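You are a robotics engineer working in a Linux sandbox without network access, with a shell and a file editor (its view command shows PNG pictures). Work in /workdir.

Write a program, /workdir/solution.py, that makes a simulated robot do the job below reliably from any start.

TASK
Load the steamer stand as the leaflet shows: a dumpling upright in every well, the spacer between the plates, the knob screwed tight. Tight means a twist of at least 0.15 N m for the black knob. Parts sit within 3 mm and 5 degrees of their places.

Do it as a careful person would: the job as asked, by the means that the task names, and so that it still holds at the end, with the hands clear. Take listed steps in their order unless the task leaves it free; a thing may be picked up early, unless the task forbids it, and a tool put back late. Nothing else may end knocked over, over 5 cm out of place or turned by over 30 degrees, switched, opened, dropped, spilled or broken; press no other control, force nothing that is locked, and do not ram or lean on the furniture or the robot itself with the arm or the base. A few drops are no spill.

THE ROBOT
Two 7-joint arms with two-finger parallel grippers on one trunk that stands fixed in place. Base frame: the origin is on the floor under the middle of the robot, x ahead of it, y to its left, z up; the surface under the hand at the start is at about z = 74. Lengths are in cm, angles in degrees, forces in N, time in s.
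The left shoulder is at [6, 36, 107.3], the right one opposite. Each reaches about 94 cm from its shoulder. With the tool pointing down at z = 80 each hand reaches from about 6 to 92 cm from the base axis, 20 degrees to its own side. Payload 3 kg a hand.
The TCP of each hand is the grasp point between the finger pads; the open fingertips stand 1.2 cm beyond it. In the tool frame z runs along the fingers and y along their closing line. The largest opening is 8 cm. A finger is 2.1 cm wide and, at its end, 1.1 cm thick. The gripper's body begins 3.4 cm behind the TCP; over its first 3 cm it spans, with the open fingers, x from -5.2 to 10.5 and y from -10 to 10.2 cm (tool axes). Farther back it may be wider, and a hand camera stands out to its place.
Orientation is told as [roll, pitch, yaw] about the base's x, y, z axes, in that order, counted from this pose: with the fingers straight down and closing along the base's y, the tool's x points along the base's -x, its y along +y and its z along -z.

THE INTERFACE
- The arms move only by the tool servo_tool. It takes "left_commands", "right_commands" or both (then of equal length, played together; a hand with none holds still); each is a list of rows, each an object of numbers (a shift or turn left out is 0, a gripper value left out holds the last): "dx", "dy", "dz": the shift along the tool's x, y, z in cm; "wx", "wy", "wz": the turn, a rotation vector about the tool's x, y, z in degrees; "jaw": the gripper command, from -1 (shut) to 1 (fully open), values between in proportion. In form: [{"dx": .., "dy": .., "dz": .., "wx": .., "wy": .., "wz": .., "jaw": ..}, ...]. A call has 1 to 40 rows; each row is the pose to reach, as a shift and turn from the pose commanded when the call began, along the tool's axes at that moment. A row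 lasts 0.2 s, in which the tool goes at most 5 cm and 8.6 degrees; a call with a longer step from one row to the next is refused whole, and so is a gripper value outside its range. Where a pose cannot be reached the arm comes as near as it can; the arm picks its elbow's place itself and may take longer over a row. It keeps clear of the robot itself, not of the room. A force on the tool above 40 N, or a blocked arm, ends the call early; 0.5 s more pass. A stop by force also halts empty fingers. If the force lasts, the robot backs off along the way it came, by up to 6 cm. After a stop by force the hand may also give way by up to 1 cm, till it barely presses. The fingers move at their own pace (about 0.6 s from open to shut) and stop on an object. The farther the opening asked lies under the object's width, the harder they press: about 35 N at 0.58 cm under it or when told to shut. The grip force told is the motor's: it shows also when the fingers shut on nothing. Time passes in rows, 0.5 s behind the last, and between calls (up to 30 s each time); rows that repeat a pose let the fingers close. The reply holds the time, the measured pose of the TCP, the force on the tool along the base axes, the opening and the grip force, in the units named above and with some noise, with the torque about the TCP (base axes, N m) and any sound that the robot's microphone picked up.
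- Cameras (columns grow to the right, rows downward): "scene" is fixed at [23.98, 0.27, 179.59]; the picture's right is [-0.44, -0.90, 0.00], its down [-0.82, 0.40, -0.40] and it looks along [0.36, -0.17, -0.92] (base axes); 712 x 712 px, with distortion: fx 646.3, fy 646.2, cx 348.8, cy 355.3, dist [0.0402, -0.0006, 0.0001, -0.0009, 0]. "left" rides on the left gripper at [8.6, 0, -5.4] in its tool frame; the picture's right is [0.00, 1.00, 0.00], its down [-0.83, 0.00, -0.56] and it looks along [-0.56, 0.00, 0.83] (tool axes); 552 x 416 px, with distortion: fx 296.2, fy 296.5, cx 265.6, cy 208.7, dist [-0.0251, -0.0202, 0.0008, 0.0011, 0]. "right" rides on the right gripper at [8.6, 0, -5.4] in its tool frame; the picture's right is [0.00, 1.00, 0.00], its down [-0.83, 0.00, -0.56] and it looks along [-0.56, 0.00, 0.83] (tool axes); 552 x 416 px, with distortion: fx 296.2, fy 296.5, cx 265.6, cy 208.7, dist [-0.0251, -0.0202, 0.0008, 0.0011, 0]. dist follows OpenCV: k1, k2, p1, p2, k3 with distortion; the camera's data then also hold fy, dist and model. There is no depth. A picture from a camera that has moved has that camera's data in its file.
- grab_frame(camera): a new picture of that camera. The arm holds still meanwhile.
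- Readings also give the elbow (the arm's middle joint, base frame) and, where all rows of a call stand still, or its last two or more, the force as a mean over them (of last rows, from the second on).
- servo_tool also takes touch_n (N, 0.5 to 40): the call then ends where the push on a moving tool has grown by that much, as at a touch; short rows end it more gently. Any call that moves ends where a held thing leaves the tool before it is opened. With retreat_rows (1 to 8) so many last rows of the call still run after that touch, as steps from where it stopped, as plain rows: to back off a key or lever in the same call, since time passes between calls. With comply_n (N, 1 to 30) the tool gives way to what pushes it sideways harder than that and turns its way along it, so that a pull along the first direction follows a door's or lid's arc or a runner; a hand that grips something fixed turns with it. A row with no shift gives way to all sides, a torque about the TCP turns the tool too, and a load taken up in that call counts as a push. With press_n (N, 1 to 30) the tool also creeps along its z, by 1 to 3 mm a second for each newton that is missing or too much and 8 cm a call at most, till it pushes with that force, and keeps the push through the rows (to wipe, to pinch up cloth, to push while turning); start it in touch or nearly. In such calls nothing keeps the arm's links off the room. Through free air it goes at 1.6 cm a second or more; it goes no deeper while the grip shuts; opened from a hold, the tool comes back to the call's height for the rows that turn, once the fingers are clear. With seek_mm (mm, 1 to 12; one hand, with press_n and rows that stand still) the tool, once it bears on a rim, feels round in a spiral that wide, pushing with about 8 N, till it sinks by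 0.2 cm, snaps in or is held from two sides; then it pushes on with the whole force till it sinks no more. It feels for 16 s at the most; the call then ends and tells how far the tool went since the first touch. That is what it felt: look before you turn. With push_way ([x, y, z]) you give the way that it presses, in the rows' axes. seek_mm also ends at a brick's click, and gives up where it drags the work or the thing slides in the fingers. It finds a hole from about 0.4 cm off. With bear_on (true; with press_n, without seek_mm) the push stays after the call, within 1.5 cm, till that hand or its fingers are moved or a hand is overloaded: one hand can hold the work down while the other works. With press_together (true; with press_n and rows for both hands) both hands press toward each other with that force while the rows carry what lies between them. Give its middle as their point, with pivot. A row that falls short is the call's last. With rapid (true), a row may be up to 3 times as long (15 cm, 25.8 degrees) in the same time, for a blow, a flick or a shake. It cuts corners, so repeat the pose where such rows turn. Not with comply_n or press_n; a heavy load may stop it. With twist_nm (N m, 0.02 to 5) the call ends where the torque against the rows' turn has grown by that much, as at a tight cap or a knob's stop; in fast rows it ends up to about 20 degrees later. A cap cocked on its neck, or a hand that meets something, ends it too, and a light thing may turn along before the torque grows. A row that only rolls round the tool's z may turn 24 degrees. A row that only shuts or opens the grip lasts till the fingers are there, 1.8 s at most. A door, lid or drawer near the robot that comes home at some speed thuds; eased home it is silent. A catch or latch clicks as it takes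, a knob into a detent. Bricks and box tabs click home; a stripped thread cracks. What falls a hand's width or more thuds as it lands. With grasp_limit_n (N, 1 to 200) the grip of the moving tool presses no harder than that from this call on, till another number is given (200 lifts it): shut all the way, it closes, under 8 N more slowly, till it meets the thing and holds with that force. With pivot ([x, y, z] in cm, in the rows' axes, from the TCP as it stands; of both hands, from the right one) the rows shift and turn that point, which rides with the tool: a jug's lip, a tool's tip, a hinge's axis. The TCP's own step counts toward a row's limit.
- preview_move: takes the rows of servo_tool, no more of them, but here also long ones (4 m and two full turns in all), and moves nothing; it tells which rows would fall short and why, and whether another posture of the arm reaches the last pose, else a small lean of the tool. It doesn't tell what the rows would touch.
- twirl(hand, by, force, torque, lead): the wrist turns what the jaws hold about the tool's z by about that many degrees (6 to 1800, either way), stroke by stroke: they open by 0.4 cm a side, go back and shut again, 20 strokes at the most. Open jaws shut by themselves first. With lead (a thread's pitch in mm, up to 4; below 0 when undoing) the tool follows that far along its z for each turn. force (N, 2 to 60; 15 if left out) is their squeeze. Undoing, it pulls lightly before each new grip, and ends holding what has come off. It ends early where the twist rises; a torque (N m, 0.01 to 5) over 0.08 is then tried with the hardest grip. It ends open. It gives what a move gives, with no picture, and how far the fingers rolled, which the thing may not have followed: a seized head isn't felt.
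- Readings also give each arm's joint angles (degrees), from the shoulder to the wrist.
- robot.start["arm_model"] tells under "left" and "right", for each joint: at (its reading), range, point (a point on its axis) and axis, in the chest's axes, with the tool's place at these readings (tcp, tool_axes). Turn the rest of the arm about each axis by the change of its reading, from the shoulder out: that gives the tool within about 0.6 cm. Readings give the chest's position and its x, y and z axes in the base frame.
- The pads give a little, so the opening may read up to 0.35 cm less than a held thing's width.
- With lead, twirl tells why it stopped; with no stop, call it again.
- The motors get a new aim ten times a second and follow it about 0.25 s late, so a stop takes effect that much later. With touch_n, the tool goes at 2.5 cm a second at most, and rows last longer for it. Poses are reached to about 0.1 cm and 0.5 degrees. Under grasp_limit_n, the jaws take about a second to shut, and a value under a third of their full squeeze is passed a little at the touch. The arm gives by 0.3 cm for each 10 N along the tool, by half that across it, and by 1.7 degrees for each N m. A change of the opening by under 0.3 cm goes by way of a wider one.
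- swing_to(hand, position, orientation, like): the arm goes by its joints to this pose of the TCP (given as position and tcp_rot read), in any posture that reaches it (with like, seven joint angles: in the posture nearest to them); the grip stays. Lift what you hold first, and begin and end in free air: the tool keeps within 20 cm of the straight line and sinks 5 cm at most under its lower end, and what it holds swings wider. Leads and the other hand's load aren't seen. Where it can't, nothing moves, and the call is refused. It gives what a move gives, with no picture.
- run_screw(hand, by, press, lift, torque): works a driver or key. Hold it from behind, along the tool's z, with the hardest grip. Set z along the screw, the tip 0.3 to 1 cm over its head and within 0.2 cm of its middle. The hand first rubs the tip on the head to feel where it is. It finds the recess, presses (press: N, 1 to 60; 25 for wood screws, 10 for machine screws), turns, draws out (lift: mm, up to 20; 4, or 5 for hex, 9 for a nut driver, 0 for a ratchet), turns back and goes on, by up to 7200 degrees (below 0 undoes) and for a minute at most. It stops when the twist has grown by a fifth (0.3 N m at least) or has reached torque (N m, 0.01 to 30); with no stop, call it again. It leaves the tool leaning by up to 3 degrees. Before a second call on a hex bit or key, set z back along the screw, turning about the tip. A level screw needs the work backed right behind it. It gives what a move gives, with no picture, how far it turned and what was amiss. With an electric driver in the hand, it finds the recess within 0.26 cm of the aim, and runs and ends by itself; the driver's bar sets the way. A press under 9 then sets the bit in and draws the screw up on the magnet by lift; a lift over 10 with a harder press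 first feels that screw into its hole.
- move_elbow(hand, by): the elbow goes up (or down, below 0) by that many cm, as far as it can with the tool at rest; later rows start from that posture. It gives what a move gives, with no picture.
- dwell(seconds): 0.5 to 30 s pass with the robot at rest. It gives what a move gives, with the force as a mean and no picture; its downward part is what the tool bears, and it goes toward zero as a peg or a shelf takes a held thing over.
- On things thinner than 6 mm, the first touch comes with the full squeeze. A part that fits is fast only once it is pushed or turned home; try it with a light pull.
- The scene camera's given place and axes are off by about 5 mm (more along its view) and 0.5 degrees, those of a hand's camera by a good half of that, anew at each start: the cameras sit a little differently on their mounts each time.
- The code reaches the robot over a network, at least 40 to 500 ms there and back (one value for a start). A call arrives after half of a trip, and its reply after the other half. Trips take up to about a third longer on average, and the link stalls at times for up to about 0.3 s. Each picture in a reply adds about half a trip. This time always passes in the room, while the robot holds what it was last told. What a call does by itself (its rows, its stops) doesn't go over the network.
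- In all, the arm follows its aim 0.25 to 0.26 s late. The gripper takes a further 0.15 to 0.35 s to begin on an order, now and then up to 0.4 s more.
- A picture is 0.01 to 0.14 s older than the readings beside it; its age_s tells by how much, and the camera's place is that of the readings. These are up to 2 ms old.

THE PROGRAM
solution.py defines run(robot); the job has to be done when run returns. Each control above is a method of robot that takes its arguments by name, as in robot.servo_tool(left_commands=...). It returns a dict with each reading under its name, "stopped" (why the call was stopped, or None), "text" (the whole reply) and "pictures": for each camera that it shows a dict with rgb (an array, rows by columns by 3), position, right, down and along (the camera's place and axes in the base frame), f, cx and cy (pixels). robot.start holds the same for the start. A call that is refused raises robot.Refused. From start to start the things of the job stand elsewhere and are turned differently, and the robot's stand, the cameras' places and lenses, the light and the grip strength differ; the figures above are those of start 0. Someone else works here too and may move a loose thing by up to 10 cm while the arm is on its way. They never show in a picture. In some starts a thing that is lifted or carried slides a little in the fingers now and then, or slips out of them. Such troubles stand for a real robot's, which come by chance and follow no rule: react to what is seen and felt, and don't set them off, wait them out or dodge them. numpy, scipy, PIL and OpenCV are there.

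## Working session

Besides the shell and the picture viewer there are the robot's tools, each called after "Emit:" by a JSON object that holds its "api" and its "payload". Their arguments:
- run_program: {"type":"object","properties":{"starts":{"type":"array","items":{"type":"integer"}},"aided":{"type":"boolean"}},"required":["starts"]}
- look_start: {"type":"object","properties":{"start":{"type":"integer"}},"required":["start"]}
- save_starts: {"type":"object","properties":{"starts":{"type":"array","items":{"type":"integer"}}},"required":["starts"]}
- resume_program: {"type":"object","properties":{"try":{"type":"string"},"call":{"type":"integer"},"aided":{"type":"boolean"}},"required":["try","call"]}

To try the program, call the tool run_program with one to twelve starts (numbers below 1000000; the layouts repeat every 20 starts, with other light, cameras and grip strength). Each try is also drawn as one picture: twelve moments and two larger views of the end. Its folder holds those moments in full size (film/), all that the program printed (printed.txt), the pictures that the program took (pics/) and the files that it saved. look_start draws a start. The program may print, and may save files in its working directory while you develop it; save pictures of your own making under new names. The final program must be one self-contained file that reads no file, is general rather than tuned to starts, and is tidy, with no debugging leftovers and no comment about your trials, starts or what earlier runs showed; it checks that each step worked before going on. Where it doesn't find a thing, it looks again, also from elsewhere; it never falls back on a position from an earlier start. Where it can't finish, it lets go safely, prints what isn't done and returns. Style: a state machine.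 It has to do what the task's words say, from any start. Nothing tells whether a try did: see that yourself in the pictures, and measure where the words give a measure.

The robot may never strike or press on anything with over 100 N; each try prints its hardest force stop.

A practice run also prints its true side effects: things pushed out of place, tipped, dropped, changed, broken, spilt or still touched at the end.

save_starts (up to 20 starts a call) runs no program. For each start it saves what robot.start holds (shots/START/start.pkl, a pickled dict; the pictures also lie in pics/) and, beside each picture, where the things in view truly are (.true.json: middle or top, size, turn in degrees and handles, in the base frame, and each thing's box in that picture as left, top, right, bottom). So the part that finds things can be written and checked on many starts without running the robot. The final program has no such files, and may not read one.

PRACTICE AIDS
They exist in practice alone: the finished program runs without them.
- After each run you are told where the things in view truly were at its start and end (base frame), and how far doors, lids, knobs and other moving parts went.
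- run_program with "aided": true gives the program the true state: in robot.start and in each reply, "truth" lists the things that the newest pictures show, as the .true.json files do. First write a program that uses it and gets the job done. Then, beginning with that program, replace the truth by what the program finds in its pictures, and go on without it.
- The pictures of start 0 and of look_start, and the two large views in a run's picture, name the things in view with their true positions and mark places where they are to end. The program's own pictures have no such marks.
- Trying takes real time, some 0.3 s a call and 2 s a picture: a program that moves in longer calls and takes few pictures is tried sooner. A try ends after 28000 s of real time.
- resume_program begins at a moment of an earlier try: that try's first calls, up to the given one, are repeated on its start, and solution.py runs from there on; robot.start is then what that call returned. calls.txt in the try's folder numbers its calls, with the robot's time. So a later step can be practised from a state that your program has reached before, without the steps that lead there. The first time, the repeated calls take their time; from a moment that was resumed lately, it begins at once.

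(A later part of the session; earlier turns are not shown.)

View /workdir/shots/57/pics/000_scene.png

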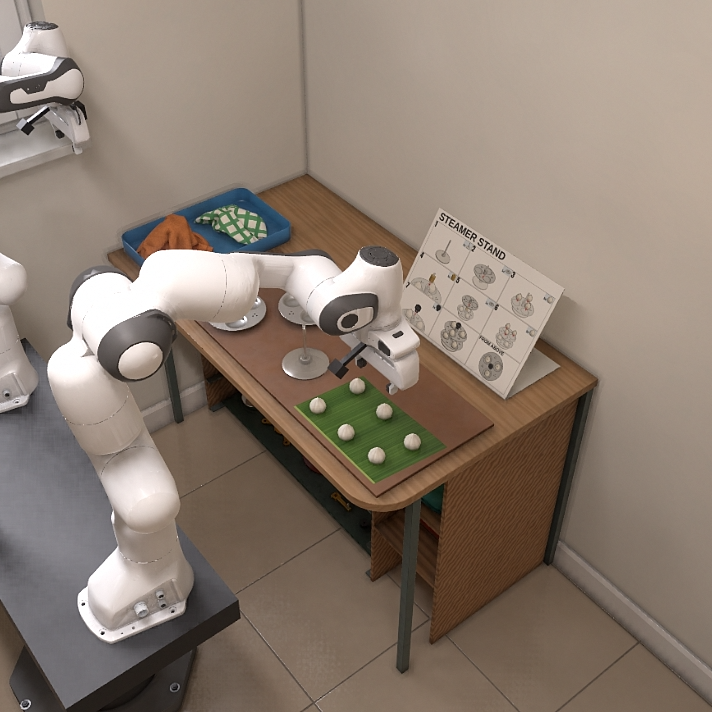

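```bash
cd /workdir; ls; ls src dev; wc -l src/*.py; ls -d */ | head -50
```

```text
dev
pics
runs
shots
solution.py
src
src_023
src_027
src_029
src_032
start0
dev:
a.png
b.png
ba0.py
c.png
cols.py
corr3_left.npy
data.py
det.py
geo.py
lg
lib0.py
lib1.py
lib2.py
mont.py
mounts_left.pkl
o1.txt
o2.txt
prof.py
proto1.py
proto2.py
sc.pkl
show.py
t1.py
t10.py
t11.py
t12.py
t13.py
t14.py
t15.py
t16.py
t17.py
t18.py
t19.py
t2.py
t20.py
t21.py
t22.py
t23.py
t24.py
t25.py
t26.pkl
t26.py
t27.py
t28.py
t29.py
t3.py
t30.py
t31.py
t32.py
t33.py
t34.py
t35.pkl
t35.py
t36.py
t37.py
t38.py
t39.py
t4.py
t40.py
t5.py
t6.py
t7.py
t8.py
t9.py
t_cap.py
t_data.py
t_knob.py
tv.py

src:
build.sh
harness.py
p1_model.py
p2_vision.py
p3_arm.py
p4_job.py
sol.py
vis0.py
x_drop.py
x_near.py
x_slip.py
x_stack.py
x_stack_lo.py
x_stack_up.py
x_survey.py
    78 src/harness.py
   166 src/p1_model.py
   287 src/p2_vision.py
   168 src/p3_arm.py
   793 src/p4_job.py
  1414 src/sol.py
   108 src/vis0.py
    38 src/x_drop.py
    21 src/x_near.py
    21 src/x_slip.py
    38 src/x_stack.py
    39 src/x_stack_lo.py
    39 src/x_stack_up.py
     4 src/x_survey.py
  3214 total
dev/
pics/
runs/
shots/
src/
src_023/
src_027/
src_029/
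src_032/
start0/
```

```bash
cd /workdir/src; cat p1_model.py; cat build.sh
```

```text
"""Loads the steamer stand in the leaflet's order: lower plate, three dumplings, spacer,
upper plate staggered by 60 degrees, three dumplings, knob.

Lengths are in cm, angles in degrees and forces in N. A pose is [x, y, z, yaw, pitch, roll]
of the middle of a part's underside; a plate has a well toward its yaw. A hand's attitude is
its yaw and its tilt about the closing line; with a positive tilt the wrist leans toward the yaw.
"""
from contextlib import suppress
from dataclasses import dataclass, field, replace
from itertools import islice, permutations, product

import cv2
import numpy as np
from scipy import ndimage
from scipy.spatial.transform import Rotation

UP = np.array([0.0, 0.0, 1.0])
FLAT = np.array([1.0, 1.0, 0.0])

# Heights over the board that the stand is on.
TABLE_GUESS = 74.5
TIER_SEATS = (2.2, 8.0)
SPACER_SEAT = 5.8
SPACER_RELEASE = 7.7
KNOB_SEAT = 11.6
KNOB_GRIP = 14.0
STUD_TOP = 12.8
TRAVEL = 17.5
PARKED = 28

BOARD_SIZE = (35, 86)
WELL_CIRCLE = 4.6
WELL_FLOOR = 0.3
LEEWAY = (0.18, 0.26)  # of a dumpling in its well: aimed at, and allowed
STAGGER = 60
STROKE = 260
SEATED_NM = 0.09
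TIGHT_NM = (0.22, 0.19, 0.17)  # asked for in successive goes; all lie over the leaflet's 0.15
STRETCH_LIMIT = 70.5
NEUTRAL_POSTURE = [0, 10, 0, 115, 0, 55]
MAX_SETBACKS = 40
MAX_STEPS = 300


class Setback(Exception):
    """A step did not work out; its state is tried again after a fresh look."""


def first(options, complaint):
    for option in options:
        return option
    raise Setback(complaint)


# ---------------------------------------------------------------- geometry

def heading(angle):
    return np.array([np.cos(np.radians(angle)), np.sin(np.radians(angle)), 0.0])


def bearing(vector):
    return np.degrees(np.arctan2(vector[1], vector[0]))


def span(a, b):
    """The level distance between two places."""
    return np.hypot(a[0] - b[0], a[1] - b[1])


def wrap(angle, period=360):
    return (angle + period / 2) % period - period / 2


def attitude(yaw, tilt, roll=0.0):
    """The tool's axes, as columns in the base frame."""
    return Rotation.from_euler('xyz', [roll, tilt, yaw], degrees=True).as_matrix() @ np.diag([-1.0, 1.0, -1.0])


def upright(place, yaw=0.0):
    return np.r_[place[:3], yaw, 0.0, 0.0]


def turn_of(pose):
    return Rotation.from_euler('zyx', pose[3:6], degrees=True)


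def placed(points, pose):
    return turn_of(pose).apply(points) + pose[:3]


def solid(*profile, at=(0, 0, 0)):
    """Points on a convex solid of revolution, given by (radius, height) pairs."""
    circle = np.array([heading(angle) for angle in range(0, 360, 5)])
    return np.vstack([circle * radius + UP * height for radius, height in profile]) + at


def balls(size, height, circle=0.0, count=1):
    """Spheres [x, y, z, radius] in a ring; they stand in for a thing when moves are planned."""
    return np.array([np.r_[heading(360 * k / count) * circle + UP * height, size] for k in range(count)])


# ---------------------------------------------------------------- the parts

@dataclass(frozen=True, eq=False)
class Kind:
    name: str
    colour: str      # its class in View.colours
    radius: float
    waist: float     # the height at which it is widest
    shape: tuple     # convex pieces whose outlines show in a picture
    body: np.ndarray
    width: float     # between the pads
    gape: float      # the opening for taking it
    squeeze: float
    fingertips: float  # the height that the fingers reach down to
    tilts: tuple     # of the hand, best first
    rests: tuple = ()  # the leans at which it may come to lie after a fall
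    foot: float = 0    # the radius that it stands on
    lean: float = 0
    period: float = 180  # of the yaws that are alike to the hand

    def grip_height(self, tilt):
        tilt = np.radians(tilt)
        return self.fingertips + 1.2 * np.cos(tilt) + 1.05 * abs(np.sin(tilt))

    def lying(self, lean):
        """The same thing fallen over toward its yaw, its waist over its place."""
        points = np.vstack(self.shape + (solid((self.foot, 0)),)) - UP * self.waist
        points = Rotation.from_euler('y', lean, degrees=True).apply(points)
        return replace(self, shape=(points - UP * points[:, 2].min(),), fingertips=0.4, rests=(), lean=lean)


@dataclass(eq=False)
class Part:
    kind: Kind
    pose: np.ndarray
    views: list = field(default_factory=list)  # taken on the way down to it

    def body(self):
        return self.kind.body + np.r_[self.pose[:3], 0]


WELLS = tuple(solid((2.84, 1.3), at=WELL_CIRCLE * heading(a)) for a in (0, 120, 240))
VENTS = tuple(solid((0.18, 1.25), at=out * heading(a) + side * heading(a + 90))
              for a in (60, 180, 300) for out, side in ((6.25, 0), (5.425, 0.476), (5.425, -0.476)))

STAND = Kind('stand', 'grey', 5.8, 0.3, (solid((5.79, 0.33)),),
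             np.vstack([balls(0.8, 0, 5, 16)] + [balls(0.4, z) for z in np.arange(12.4, 1, -0.5)]),
             0.8, 3.0, 200, 12.0, (0, -10, -20, 15))
PLATE = Kind('plate', 'grey', 8.0, 1.3, (solid((8.0, 1.25)),) + WELLS + VENTS,
             np.vstack([balls(0.7, 0.6, 7.3, 30), balls(0.7, 0.6, 5, 15), balls(1.2, 2.6)]),
             2.0, 4.0, 200, 1.6, (0, -8, -14, -20, 15, 30, 45), period=120)
DUMPLING = Kind('dumpling', 'pale', 1.85, 1.4,
                (solid((1.25, 0), (1.72, 0.4), (1.87, 0.9), (1.88, 1.35), (1.75, 1.95), (1.28, 2.6), (0.1, 3.9)),),
                np.vstack([balls(1.9, 1.4), balls(0.8, 3.1)]),
                3.55, 6.0, 6, 0.5, (0, 8, -8, 15, -15, 22, -20, 30, 45), rests=(49, 100, 124))
ON_PLATE = replace(DUMPLING, gape=5.4, fingertips=1.15, rests=())  # the fingers stay over the wells' rims
SPACER = Kind('spacer', 'brass', 1.1, 1.1,
              (solid((1.07, 0), (1.07, 2.2)), solid((1.07, 2.2)), solid((0.45, 2.2))),
              balls(1.5, 1.1), 2.1, 4.2, 12, 1.0, (0, -8, -14, -20, 15, 25), rests=(90,))
KNOB = Kind('knob', 'dark', 1.6, 1.9, (solid((1.55, 1.25), (1.55, 2.55), (0.8, 2.85)),),
            balls(1.8, 1.7), 3.05, 5.0, 200, 0.9, (0, -8, -14, -20, 15, 30), rests=(63, 90, 180), foot=0.75)

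# The lower plate goes down with the hand leaning, so that the rod passes between palm and camera.
ROD_TILT = 52
RIGHTING_TILTS = (-24, -20, -10, 0, 10, 22, 32, 42, 53)
#!/bin/bash
# usage: build.sh [final | extra harness files...]
cd /workdir/src
cat p1_model.py p2_vision.py p3_arm.py p4_job.py > sol.py
if [ "$1" = final ]; then cp sol.py ../solution.py; else cat sol.py harness.py "$@" > ../solution.py; fi
python -m pyflakes sol.py 2>/dev/null; python -c "import sol"
```

```bash
cd /workdir/src; cat p2_vision.py
```

```text
# ---------------------------------------------------------------- vision

CELL = 0.25
OPPONENT = np.array([[1, -1, 0], [0, 1, -1], [1 / 3, 1 / 3, 1 / 3]], np.float32).T
# Log red/green and green/blue ratios, counted from those of the wooden board.
HUES = {'wood': (0, 0), 'grey': (-0.29, -0.23), 'leaf': (-0.6, 0.33), 'sheen': (-0.47, 0.03),
        'brass': (0.05, 0.62), 'blue': (-0.75, -0.55)}
MOUNT_SLACK = (0.3, 0.3, 0.5, 0.3, 0.3, 0.3)
ON_BOARD = (1, 1, 0, 0, 0, 0)


def grid(middle, half_x, half_y):
    xs, ys = np.arange(-half_x, half_x, CELL), np.arange(-half_y, half_y, CELL)
    return np.stack(np.meshgrid(xs + middle[0], ys + middle[1], indexing='ij'), -1)


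def ring_mean(mask, inner, outer):
    """The share of a ring round each cell of a grid that the mask covers."""
    cells = int(outer / CELL)
    distance = np.hypot(*np.ogrid[-cells:cells + 1, -cells:cells + 1]) * CELL
    kernel = ((distance >= inner) & (distance <= outer)).astype(np.float32)
    return cv2.filter2D(mask.astype(np.float32), -1, kernel / kernel.sum(), borderType=cv2.BORDER_CONSTANT)


class View:
    """A hand camera's picture. The mount is the shift and turn by which the camera sits off its given place."""

    def __init__(self, picture, mount, wood, opening, loaded):
        u, _, vt = np.linalg.svd(np.c_[picture['right'], picture['down'], picture['along']])
        self.lens, self.mount, self.wood = picture, mount, wood
        self.place, self.axes = np.array(picture['position']), u @ vt
        self.rgb = cv2.GaussianBlur(picture['rgb'].astype(np.float32), (0, 0), 0.7) + 4
        self.opening, self.loaded = opening, loaded

    def project(self, points, mount=None):
        mount = self.mount if mount is None else mount
        seen = (points - self.place) @ self.axes - mount[:3]
        seen = seen @ Rotation.from_rotvec(mount[3:], degrees=True).as_matrix()
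        x, y = (seen[:, :2] / np.maximum(seen[:, 2:], 0.1)).T
        k1, k2, p1, p2 = self.lens['dist'][:4]
        rr = np.minimum(x * x + y * y, 1.6)
        gain = 1 + k1 * rr + k2 * rr * rr
        return np.c_[(x * gain + 2 * p1 * x * y + p2 * (rr + 2 * x * x)) * self.lens['f'] + self.lens['cx'],
                     (y * gain + 2 * p2 * x * y + p1 * (rr + 2 * y * y)) * self.lens['fy'] + self.lens['cy']]

    def scale(self, kind, pose):
        """Pixels per cm at a part."""
        return self.lens['f'] / np.linalg.norm(pose[:3] + UP * kind.waist - self.place)

    def shows(self, pixels):
        """Which pixels lie in the picture and are hidden neither by the fingers nor by their load."""
        rows, columns = self.rgb.shape[:2]
        u, v = pixels.T
        aside, down = abs(u - self.lens['cx']) / self.lens['f'], (v - self.lens['cy']) / self.lens['fy']
        hidden = (down > 0.24) & (aside > 0.042 * self.opening - 0.02)
        if self.loaded:
            hidden |= (down > 0.1) & (aside < 0.25)
        return (u > 3) & (u < columns - 4) & (v > 3) & (v < rows - 4) & ~hidden

    def sample(self, pixels):
        return cv2.remap(self.rgb, pixels.astype(np.float32), None, cv2.INTER_LINEAR,
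                         borderMode=cv2.BORDER_REPLICATE)

    def tones(self, cells, height):
        """Hue and brightness of a level grid's cells, and which of them are in view."""
        pixels = self.project(np.c_[cells.reshape(-1, 2), np.full(cells.size // 2, height)])
        rgb = cv2.GaussianBlur(self.sample(pixels.reshape(cells.shape)), (0, 0), 0.6)
        return np.log(rgb) @ OPPONENT, self.shows(pixels).reshape(cells.shape[:2])

    def wood_tone(self, cells, height):
        """The hue and brightness of the wood, which is the reddest of the large brown surfaces."""
        tones, seen = self.tones(cells, height)
        brown = tones[seen & (tones[..., 0] > 0.18) & (tones[..., 1] > 0.08)]
        if len(brown) < 1000:
            raise Setback('the board is not in view')
        tone = np.median(brown[brown[:, 0] > np.median(brown[:, 0])], 0)
        for _ in range(5):
            tone = np.median(brown[np.linalg.norm(brown[:, :2] - tone[:2], axis=1) < 0.12], 0)
        return tone

    def colours(self, cells, height):
        tones, seen = self.tones(cells, height)
        tones = tones - self.wood
        nearest = np.argmin([np.hypot(tones[..., 0] - a, tones[..., 1] - b) for a, b in HUES.values()], axis=0)
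        masks = {name: seen & (nearest == k) for k, name in enumerate(HUES)}
        dark = tones[..., 2] < -0.15
        return dict(masks, seen=seen, dark=masks['grey'] & dark, pale=masks['grey'] & ~dark,
                    ground=masks['wood'] | masks['leaf'] | masks['sheen'])

    def spots(self, kind, cells, height, covers=()):
        """Where something of this kind's colour and size may stand at that height: (score, place), best first.

        What lies behind the covers, level discs given as (middle, radius), counts as unseen.
        """
        masks = self.colours(cells, height + kind.waist)
        for middle, radius in covers:
            share = (self.place[2] - middle[2]) / (self.place[2] - height - kind.waist)
            clear = np.linalg.norm(share * (cells - self.place[:2]) + (self.place - middle)[:2], axis=2) > radius
            masks = {name: mask & clear for name, mask in masks.items()}
        large = kind.radius > 3
        inside = (0.6 * kind.radius * large, 0.94 * kind.radius)
        around = (kind.radius + 0.3, kind.radius + 1.6) if large else (kind.radius + 0.7, kind.radius + 1.7)
        score = (ring_mean(masks[kind.colour], *inside) / np.maximum(ring_mean(masks['seen'], *inside), 0.6)
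                 * ring_mean(masks['ground'], *around) / np.maximum(ring_mean(masks['seen'], *around), 0.5))
        score = cv2.GaussianBlur(score, (0, 0), 1)
        peaks = (score > 0.45) & (score == ndimage.maximum_filter(score, int(2 * kind.radius / CELL)))
        scores, places = score[peaks], np.c_[cells[peaks], np.full(peaks.sum(), height)]
        if kind is DUMPLING and len(places):  # glare on the board is as pale, but has no outline
            scores = scores * (self.roundness(places + UP * kind.waist) > 0.08)
        return [(scores[k], places[k]) for k in np.argsort(-scores) if scores[k]]

    def roundness(self, middles):
        """How much of a dumpling's round outline shows about each of these middles."""
        tones = np.log(self.rgb) @ OPPONENT * np.float32([2, 2, 1])
        slopes = cv2.Sobel(tones, -1, 1, 0, scale=1 / 8) + 1j * cv2.Sobel(tones, -1, 0, 1, scale=1 / 8)
        grain = (slopes ** 2).sum(2) / ((abs(slopes) ** 2).sum(2) + 0.03 ** 2)
        rays = middles - self.place
        across = np.cross(rays, self.axes[:, 1])
        across, along = (way / np.linalg.norm(way, axis=1, keepdims=True) for way in (across, np.cross(rays, across)))
        centres, angles, total = self.project(middles), range(0, 360, 12), 0
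        # A well's hollow is shaded in rings all through, so an inner ring counts against.
        for radius, weight in ((1.8, 1), (1.4, -0.5)):
            for x, y, _ in map(heading, angles):
                pixels = self.project(middles + radius * (x * across + y * along))
                found = ndimage.map_coordinates(grain, pixels.T[::-1], order=1)
                total += weight * self.shows(pixels) * (found * np.exp(-2j * np.angle((pixels - centres) @ [1, 1j]))).real
        return total / len(angles)

    def outline(self, shape, pose, mount):
        """Points of the shape on its pieces' outlines in view: points, pixels, normals, the pieces' sizes."""
        found = []
        for piece in shape:
            pixels = self.project(placed(piece, pose), mount)
            hull = cv2.convexHull(pixels.astype(np.float32), returnPoints=False)[:, 0]
            sides = np.linalg.norm(pixels[hull] - pixels[np.roll(hull, 1)], axis=1)
            length, count = max(sides.sum(), 1e-3), int(np.clip(sides.sum() / 5, 8, 90))
            marks = (np.arange(count) + 0.5) * length / count
            here, ahead, behind = (
                np.array([np.interp(marks + shift, np.cumsum(sides), column, period=length)
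                          for column in np.c_[piece, pixels][hull].T]).T for shift in (0, 1, -1))
            normals = (ahead - behind)[:, [4, 3]] * [1, -1]
            normals /= np.maximum(np.linalg.norm(normals, axis=1, keepdims=True), 1e-9)
            found.append(np.c_[here, normals, np.full(count, length / 7)])
        found = np.vstack(found)
        found = found[self.shows(found[:, 3:5])]
        return found[:, :3], found[:, 3:5], found[:, 5:7], found[:, 7]

    def edges(self, pixels, normals, reach):
        """The clearest edge within reach along each normal: its pixel and a weight from 0 to 1."""
        limit = np.ceil(reach.max()) + 1
        steps = np.arange(-limit, limit + 0.1, 0.5)
        tones = self.sample(pixels[:, None] + normals[:, None] * steps[:, None])
        tones = tones @ OPPONENT / tones.mean((1, 2), keepdims=True)
        slope = np.linalg.norm((tones[:, 2:] - tones[:, :-2]) * [2, 2, 1], axis=2)
        before, peak, after = slope[:, :-2], slope[:, 1:-1], slope[:, 2:]
        away = steps[2:-2] / reach[:, None]
        merit = peak * (1 - 0.6 * away ** 2) * ((peak >= before) & (peak >= after) & (abs(away) <= 1))
        best = np.arange(len(pixels)), merit.argmax(1)
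        offset = steps[2:-2][best[1]] + 0.25 * (before - after)[best] / np.minimum((before - 2 * peak + after)[best], -1e-6)
        found = merit[best] > 0
        return pixels + normals * (offset * found)[:, None], np.clip(peak[best] / 0.08 - 0.15, 0, 1) * found


def fit(views, shape, pose, slack, reaches, mount_slack=(0,) * 6):
    """Draws a shape's outlines onto the edges in the views.

    The slacks tell how far pose and mount may be off, 0 fixing a value; the reaches, in pixels, how
    far edges are sought in each round. Returns pose, mount and the share of the outline that lies on
    edges in the worst view.
    """
    prior, state = np.r_[pose, np.zeros(6)], np.r_[pose, views[0].mount]
    slack = np.r_[slack, mount_slack].astype(float)
    free = slack > 0
    nudges = np.diag(slack)[free]

    def misses(marks, values):
        return [((view.project(placed(points, values[:6]), values[6:]) - edge) * normals).sum(1)
                for view, points, normals, edge, _ in marks]

    for reach in reaches:
        marks = []
        for view in views:
            points, pixels, normals, size = view.outline(shape, state[:6], state[6:])
            if len(points) < 8:
                return state[:6], state[6:], 0.0
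            marks.append((view, points, normals, *view.edges(pixels, normals, np.clip(size, 1.5, reach))))
        weight = np.concatenate([mark[4] for mark in marks])
        miss = np.concatenate(misses(marks, state))
        slopes = np.array([np.concatenate(misses(marks, state + nudge / 100)) - miss for nudge in nudges]).T * 100
        step = np.zeros(len(nudges))
        for _ in range(8):
            trusted = slopes.T * weight / (1 + ((miss + slopes @ step) * 5 / reach) ** 2)
            step = -np.linalg.solve(trusted @ slopes + 0.3 * np.eye(len(step)),
                                    trusted @ miss + 0.3 * (state - prior)[free] / slack[free])
        state = state + step @ nudges
    score = min(np.mean((abs(miss) < 0.6 * reaches[-1]) & (mark[4] > 0.2))
                for miss, mark in zip(misses(marks, state), marks))
    return state[:6], state[6:], score


def measure(view, kind, pose, slack=ON_BOARD, doubt=0.8):
    """A part's pose and the fit's score, from a guess that is good to about `doubt` cm."""
    scale = view.scale(kind, pose)
    fine = max(2.0, 0.13 * scale) if kind.radius < 3 else 2.0
    reaches = (max(doubt * scale, fine), max(doubt * scale / 2, fine), fine, fine)
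    if kind is not PLATE:
        pose, _, score = fit([view], kind.shape, pose, slack, reaches)
        return pose, score
    pose, _, rim = fit([view], kind.shape[:1], pose, slack, reaches)
    turnable = np.maximum(slack, [0, 0, 0, 10, 0, 0])
    tries = [fit([view], WELLS + VENTS, pose + [0, 0, 0, turn, 0, 0], (0, 0, 0, 10, 0, 0), (6, 3, 2))
             for turn in (0, *range(-60, 60, 8))]
    pose, _, score = fit([view], kind.shape, max(tries, key=lambda t: t[2])[0], turnable, (3, 2, 2))
    return pose, min(rim, score + 0.2)


def misfit(views, kind, pose):
    """How far, as a root mean square in cm, a part's outlines lie from the edges in the views."""
    squares = []
    for view in views:
        scale = view.scale(kind, pose)
        _, pixels, normals, _ = view.outline(kind.shape, pose, view.mount)
        if len(pixels) < 8:
            return np.inf
        edges, weights = view.edges(pixels, normals, np.full(len(pixels), max(0.5 * scale, 3)))
        misses = np.minimum(abs(((edges - pixels) * normals).sum(1)) / scale, 0.4)
        squares.append(np.mean(np.where(weights > 0.2, misses, 0.4) ** 2))
    return np.sqrt(np.mean(squares))


def toppled(views, kind, place):
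    """The part as it lies, if it fits the views clearly better lying than standing; else None."""
    reaches = (10, 6, 4)
    standing = fit(views, kind.shape[:1], upright(place), ON_BOARD, reaches + (4,))[0]
    limit, found = 0.85 * min(misfit(views, form, standing) for form in (kind, kind.lying(0))), None
    for form in map(kind.lying, kind.rests):
        for yaw in range(0, 360, 30):
            pose = fit(views, form.shape, upright(standing, yaw), (1, 1, 0, 30, 0, 0), reaches)[0]
            if misfit(views, form, pose) < limit:
                limit, found = misfit(views, form, pose), Part(form, pose)
    return found


def search(view, part, slack):
    """The pose of a stand or plate, sought round where it was and where its colour shows; else None."""
    spots = view.spots(part.kind, grid(part.pose, 20, 20), part.pose[2])[:1]
    middles = [part.pose[:3]] + [place for _, place in spots if span(place, part.pose) < 14]
    for shift in [0] + [size * heading(angle) for size in (1.5, 3) for angle in range(0, 360, 45)]:
        for middle in middles:
            pose, score = measure(view, part.kind, upright(middle + shift, part.pose[3]), slack)
            if score > 0.6:
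                return pose
    return None


def dumplings_on(views, plate):
    """The round things on a plate: (score, place at the depth of its wells), best first."""
    cells = grid(plate, 9, 9).reshape(-1, 2)
    out = np.linalg.norm(cells - plate[:2], axis=1)
    places = np.c_[cells, np.full(len(cells), plate[2] + WELL_FLOOR)][(out > 2.6) & (out < PLATE.radius)]
    scores = np.max([np.mean([view.roundness(places + UP * height) for view in views], axis=0)
                     for height in (1.4, 1.9, 2.4)], axis=0)
    found = []
    while scores.max() > 0.22:
        found.append((scores.max(), places[scores.argmax()]))
        scores[np.linalg.norm(places[:, :2] - found[-1][1][:2], axis=1) < 3.1] = 0
    return found


def find_board(views, cells, height):
    """The corners of the rectangle that best covers the leaf and the board's wood, which is redder than the table's."""
    evidence, counts = 0, 0
    for view in views:
        tones, seen = view.tones(cells, height)
        red, yellow, _ = np.moveaxis(tones - view.wood, 2, 0)
        likeness = np.clip(red - yellow + 0.08, 0, 0.13) * (np.hypot(red, yellow) < 0.2)
        evidence += np.where(view.colours(cells, height)['leaf'], 0.13, likeness) * seen
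        counts += seen
    evidence, options = (evidence / np.maximum(counts, 1))[::2, ::2], []
    for angle in range(-90, 90, 2):
        corners = cv2.boxPoints(((0, 0), BOARD_SIZE, angle))
        kernel = cv2.fillConvexPoly(np.zeros((201, 201)), np.int32(np.round(corners[:, ::-1] / (2 * CELL))) + 100, 1)
        cover = cv2.filter2D(evidence, -1, kernel / kernel.sum(), borderType=cv2.BORDER_CONSTANT)
        options.append((cover.max(), corners + cells[::2, ::2].reshape(-1, 2)[cover.argmax()]))
    return np.float32(max(options, key=lambda option: option[0])[1])
```

```bash
cd /workdir/src; cat p3_arm.py; cat harness.py
```

```text
# ---------------------------------------------------------------- the arms

class Arm:
    """One arm with its gripper and camera. Moves are counted from the measured pose."""

    def __init__(self, robot, readings, name):
        self.robot, self.readings, self.name = robot, readings, name
        self.side = 1 if name == 'left' else -1
        joint = robot.start['arm_model'][name]['point'][0]
        self.shoulder = np.array(readings['chest position']) + np.array(joint) @ np.array(readings['chest axes'])
        self.mount = np.zeros(6)
        self.wood = None
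        self.load = None

    def read(self, key):
        return self.readings[f'{self.name}_{key}']

    @property
    def position(self):
        return np.array(self.read('position'))

    @property
    def axes(self):
        roll, tilt, yaw = self.read('tcp_rot')
        return attitude(yaw, tilt, roll)

    @property
    def tilt(self):
        return self.read('tcp_rot')[1]

    @property
    def yaw(self):
        """The yaw, counted on past half a turn as far as the wrist is wound."""
        wound = self.outward(self.position) + self.side * self.read('joint angles')[6]
        return wound + wrap(self.read('tcp_rot')[2] - wound)

    @property
    def twisted(self):
        """Whether shoulder and upper arm are wound against each other, which costs reach."""
        return abs(self.read('joint angles')[2]) > 55

    def outward(self, place):
        return bearing(place[:3] - self.shoulder)

    def yaws(self, place):
        """The yaws that the wrist can take over a place, in rising order."""
        return np.sort(self.outward(place) + self.side * np.arange(-170, 101, 10))

    def stretch(self, position, axes):
        """How far the wrist is from the shoulder with the tool in this pose."""
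        wrist = position - 20.7 * axes[:, 2] - self.shoulder
        along = wrist @ axes[:, 2]
        return np.hypot(along, np.sqrt(max(wrist @ wrist - along ** 2, 0)) - 8.8)

    def within_reach(self, position, axes, limit=STRETCH_LIMIT):
        while self.stretch(position, axes) > limit and span(position, self.shoulder) > 30:
            position = position - 0.2 * heading(self.outward(position))
        return position

    def servo(self, rows, **options):
        """Plays rows; tells whether they were stopped."""
        reply = self.robot.servo_tool(**{f'{self.name}_commands': rows}, **options)
        self.readings.update(reply)
        if self.load and ('left the tool' in (reply['stopped'] or '') or self.read('finger_force') < 1.5
                          or self.read('opening') < self.load.width - 0.7):
            kind, self.load = self.load, None
            raise Setback(f'the {kind.name} slipped out of the fingers')
        return bool(reply['stopped'])

    def follow(self, path, **options):
        position, axes = self.position, self.axes
        steps = [np.r_[(goal - position) @ axes, Rotation.from_matrix(axes.T @ turn).as_rotvec(degrees=True)]
                 for goal, turn in path]
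        return self.servo([dict(zip(('dx', 'dy', 'dz', 'wx', 'wy', 'wz'), map(float, step))) for step in steps],
                          **options)

    def go(self, position, yaw=None, tilt=None, step=4.0, **options):
        """Moves through free air, on a line that is drawn in toward the shoulder where it is out of reach."""
        start, start_turn = self.position, np.array([self.yaw, self.tilt])
        turn = np.array([self.yaw if yaw is None else yaw, self.tilt if tilt is None else tilt]) - start_turn
        count = int(max(1, np.ceil(np.linalg.norm(position - start) / step), np.ceil(np.linalg.norm(turn) / 7)))
        path = []
        for share in np.minimum(np.arange(1, count + 3) / count, 1):
            axes = attitude(*start_turn + share * turn)
            path.append((self.within_reach(start + share * (position - start), axes, STRETCH_LIMIT + 0.5), axes))
        for part in np.array_split(np.arange(len(path)), np.ceil(len(path) / 22)):
            if self.follow([path[k] for k in part], **options) or np.linalg.norm(self.position - path[part[-1]][0]) > 2:
                raise Setback(f'the {self.name} hand did not get through: {self.readings["stopped"]}')

    def untwist(self):
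        with suppress(self.robot.Refused):
            self.readings.update(self.robot.swing_to(
                hand=self.name, position=self.read('position'), orientation=self.read('tcp_rot'),
                like=NEUTRAL_POSTURE + [self.read('joint angles')[6]]))

    def settle(self, goal, offset=(0, 0, 0), tolerance=0.06):
        """Brings a point of the tool frame to a goal nearby, closer than one move does."""
        for _ in range(4):
            error = goal - self.position - self.axes @ offset
            if np.hypot(*error[:2]) < tolerance and abs(error[2]) < 0.15:
                return
            count = int(np.ceil(np.linalg.norm(error) / 0.5))
            self.follow([(self.position + 0.85 * error * min(k / count, 1), self.axes) for k in range(1, count + 2)],
                        touch_n=8)
        if np.linalg.norm(goal - self.position - self.axes @ offset) > 0.4:
            raise Setback(f'the {self.name} hand does not come to its place')

    def slide(self, rise, step, **options):
        """Moves straight up or down; tells whether it was stopped on the way."""
        count = int(np.clip(np.ceil(abs(rise) / step), 1, 40))
        return self.follow([(self.position + UP * rise * k / count, self.axes) for k in range(1, count + 1)], **options)

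    def seek(self):
        """Presses down lightly and feels round until the load drops in."""
        self.servo([{}] * 3, press_n=3, seek_mm=6, push_way=(-UP @ self.axes).tolist())

    def roll(self, angle, pace=22, wait=0, **options):
        """Turns about the tool's axis, clockwise from above, after some still rows; tells whether it was stopped."""
        count = int(max(1, np.ceil(abs(angle) / pace)))
        shares = np.clip(np.arange(1 - wait, count + 3) / count, 0, 1)
        return self.servo([{'wz': float(angle * share)} for share in shares], **options)

    def open(self, width):
        self.load = None
        if abs(self.read('opening') - width) > 0.2:
            self.servo([{'jaw': width / 4 - 1}])

    def grip(self, kind):
        self.servo([{'jaw': -1}], grasp_limit_n=kind.squeeze)
        if abs(self.read('opening') - kind.width) > 0.45:
            self.open(kind.gape)
            raise Setback(f'the fingers did not close on the {kind.name}')
        self.load = kind

    def look(self):
        picture = self.robot.grab_frame(camera=self.name)['pictures'][self.name]
        return View(picture, self.mount, self.wood, self.read('opening'), self.load not in (None, PLATE))


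def hand_boxes(opening):
    """Fingers, palm, marker, camera bracket and wrist as boxes in the tool frame: lower and upper corners."""
    gap = opening / 2
    boxes = np.array([[-1.05, gap, -1.0, 1.05, gap + 1.3, 1.2], [-1.05, -gap - 1.3, -1.0, 1.05, -gap, 1.2],
                      [-1.3, gap, -3.4, 1.3, gap + 3, -1.0], [-1.3, -gap - 3, -3.4, 1.3, -gap, -1.0],
                      [-3.2, -10.2, -11, 3.2, 10.2, -3.37], [-5.2, -2, -11, -3, 2, -4.5],
                      [3, -2.2, -11, 4.4, 2.2, -5.9], [3, -0.7, -11, 10.5, 0.7, -7],
                      [7.5, -1.4, -11, 10.5, 1.4, -3.4],
                      [-4.3, -3.5, -11, 4.3, 3.5, -6.2], [-5.5, -5.5, -30, 5.5, 5.5, -9.5]])
    return boxes[:, :3], boxes[:, 3:]


def strain(arm, position, yaw, tilt, opening, obstacles):
    """How awkward a pose of the hand is; infinite where it is out of reach or touches an obstacle."""
    axes = attitude(yaw, tilt)
    stretch = max(arm.stretch(position, axes), arm.stretch(position + 6 * UP, axes))
    lower, upper = hand_boxes(opening)
    near = obstacles[np.linalg.norm(obstacles[:, :3] - position, axis=1) < 36]
    middles = ((near[:, :3] - position) @ axes)[:, None]
    gaps = np.linalg.norm(np.maximum(np.maximum(lower - middles, middles - upper), 0), axis=2) - near[:, 3:]
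    gap = gaps.min(initial=3.0)
    lean = -axes[:, 2] * FLAT
    inward, across = max(-lean @ heading(arm.outward(position)), 0), max(-arm.side * lean[1], 0)
    if stretch > STRETCH_LIMIT or gap < 0.25 or inward > 0.38:
        return np.inf
    wound = abs(arm.side * (yaw - arm.outward(position)) + 20)
    return max(1 / gap - 0.7, 0) + 0.2 * max(stretch - 66, 0) + 0.3 * (wound / 140) ** 2 + 0.6 * (inward + across)


# ======== practice harness (not part of the final program)
import pickle, traceback, sys
np.set_printoptions(precision=2, suppress=True, linewidth=200)
_run = run
_LOG = None; _T = [0.0]; _TRUTH = [None]; _SHOTS = []
MAX_SETBACKS = 16
def _log(*a): print('%6.1f' % _T[0], *a, file=_LOG, flush=True)
def _near(name, p):
    ts = [t for t in _TRUTH[0] or [] if t['name'].endswith(name) and 'centre' in t]
    if not ts: return None
    return min(ts, key=lambda t: np.linalg.norm(np.r_[t['centre'][:2], t['foot_top_z'][0]] - p[:3]))
def _caller():
    return '/'.join(f.name for f in traceback.extract_stack() if f.filename == __file__ or 'solution' in f.filename if not f.name.startswith(('_', '<', 'run', 'servo', 'follow')))
class _Proxy:
    def __init__(s, robot): s.r = robot; s.start = robot.start; s.Refused = robot.Refused; s.job = None
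    def __getattr__(s, name):
        def _call(**kw):
            rep = getattr(s.r, name)(**kw)
            if 't' in rep: _T[0] = rep['t']
            if rep.get('truth') is not None: _TRUTH[0] = rep['truth']
            if name == 'grab_frame':
                c = kw['camera']; arm = getattr(s.job, c, None)
                _SHOTS.append((_caller(), c, dict(rep, t=_T[0], mount=arm.mount.copy() if arm else None, wood=arm.wood if arm else None, load=arm.load.name if arm and arm.load else None, state={k: v for k, v in s.job.left.readings.items() if k not in ('pictures', 'arm_model', 'truth')})))
                _log('PIC', len(_SHOTS) - 1, c, _caller())
            else:
                h = 'left' if 'left_commands' in kw or kw.get('hand') == 'left' or name == 'dwell' else 'right'
                extra = [x[:110] for x in rep['text'].split('\n') if not x.startswith(('t:', 'left_', 'right_', 'chest', 'left joints', 'right joints', 'stops so'))]
                arm = getattr(s.job, h); held = ''
                if arm.load and 'position' in str(rep.keys()):
                    p = np.array(rep[h + '_position']); t = _near(arm.load.name, p - [0, 0, 2.5])
                    r = rep[h + '_tcp_rot']
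                    if t: held = 'HELD %s tilt %s yaw %.0f' % ((np.array(t['centre']) - p) @ attitude(r[2], r[1], r[0]), t['tilt'], wrap(t['yaw'] - r[2]))
                if any(w in _caller() for w in ('screw','tighten','check_knob')):
                    k, st = (_near(n, np.array(rep[h + '_position'])) for n in ('knob', 'stand'))
                    if k and st: held += ' REL %.0f stand %.0f z %.1f' % (wrap(k['yaw'] - st['yaw']), st['yaw'], k['foot_top_z'][0])
                _log(h[0], _caller(), rep[h + '_position'], rep[h + '_tcp_rot'], 'F', rep[h + '_contact_force'], 'Tz', rep[h + '_torque'][2], 'op', rep[h + '_opening'], 'ff', rep[h + '_finger_force'], 'J', np.int32(rep[h + '_joint angles']), 'E%.0f' % rep[h + '_elbow'][2], held, extra or '')
            return rep
        return _call
_measure = measure
def measure(view, kind, pose, *a, **k):
    out, score = _measure(view, kind, pose, *a, **k)
    t = _near(kind.name, out); s = ''
    if t: s = 'ERR %s yaw %.1f tilt %s' % (out[:3] - np.r_[t['centre'][:2], t['foot_top_z'][0]], wrap(out[3] - t['yaw'] - 90, 120) if kind is PLATE else 0, t['tilt'])
    _log('   MEAS', _caller().split('/')[-2], kind.name, out, 'score %.2f' % score, 'from guess %.2f' % span(out, pose), s)
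    return out, score
_init = Job.__init__
def _jobinit(self, robot): _init(self, robot); robot.job = self; _hook(self)
Job.__init__ = _jobinit
def _hook(job): pass
_sinit = Setback.__init__
def _setback(self, *a): _sinit(self, *a); _log('SETBACK', *a, _caller())
Setback.__init__ = _setback
_tp = toppled
def toppled(views, kind, place):
    out = _tp(views, kind, place); t = _near(kind.name, place)
    _log('   TOPPLED?', _caller().split('/')[-2], out and (out.kind.lean, out.pose[:4]), len(views), 'truth tilt', t and t['tilt'], t and t['centre'])
    return out
_da = dumplings_on
def dumplings_on(views, plate):
    out = _da(views, plate)
    _log('   ROUND', [('%.2f' % s, p, '%.1f' % span(_near('dumpling', p)['centre'], p) if _near('dumpling', p) else '') for s, p in out])
    return out
_fit = fit
def fit(views, *a, **k):
    out = _fit(views, *a, **k)
    if len(views) > 3: _log('   CAL', out[0], out[1], out[2], (_near('stand', out[0]) or {}).get('centre'))
    return out
def run(robot):
    global _LOG
    _LOG = open('log.txt', 'w'); proxy = _Proxy(robot)
    try: _run(proxy)
    except Exception: traceback.print_exc(file=_LOG); print(traceback.format_exc()[-700:])
    finally:
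        j = proxy.job
        _log('TRUTH', [(t['name'].split()[-1], t['centre'], t['yaw'], t['tilt']) for t in _TRUTH[0] or [] if 'tilt' in t])
        _log('CPU', __import__('time').process_time()); _log('END', j.stand, j.level, j.tiers, j.filled); _LOG.close(); pickle.dump(_SHOTS, open('shots.pkl', 'wb'))
```

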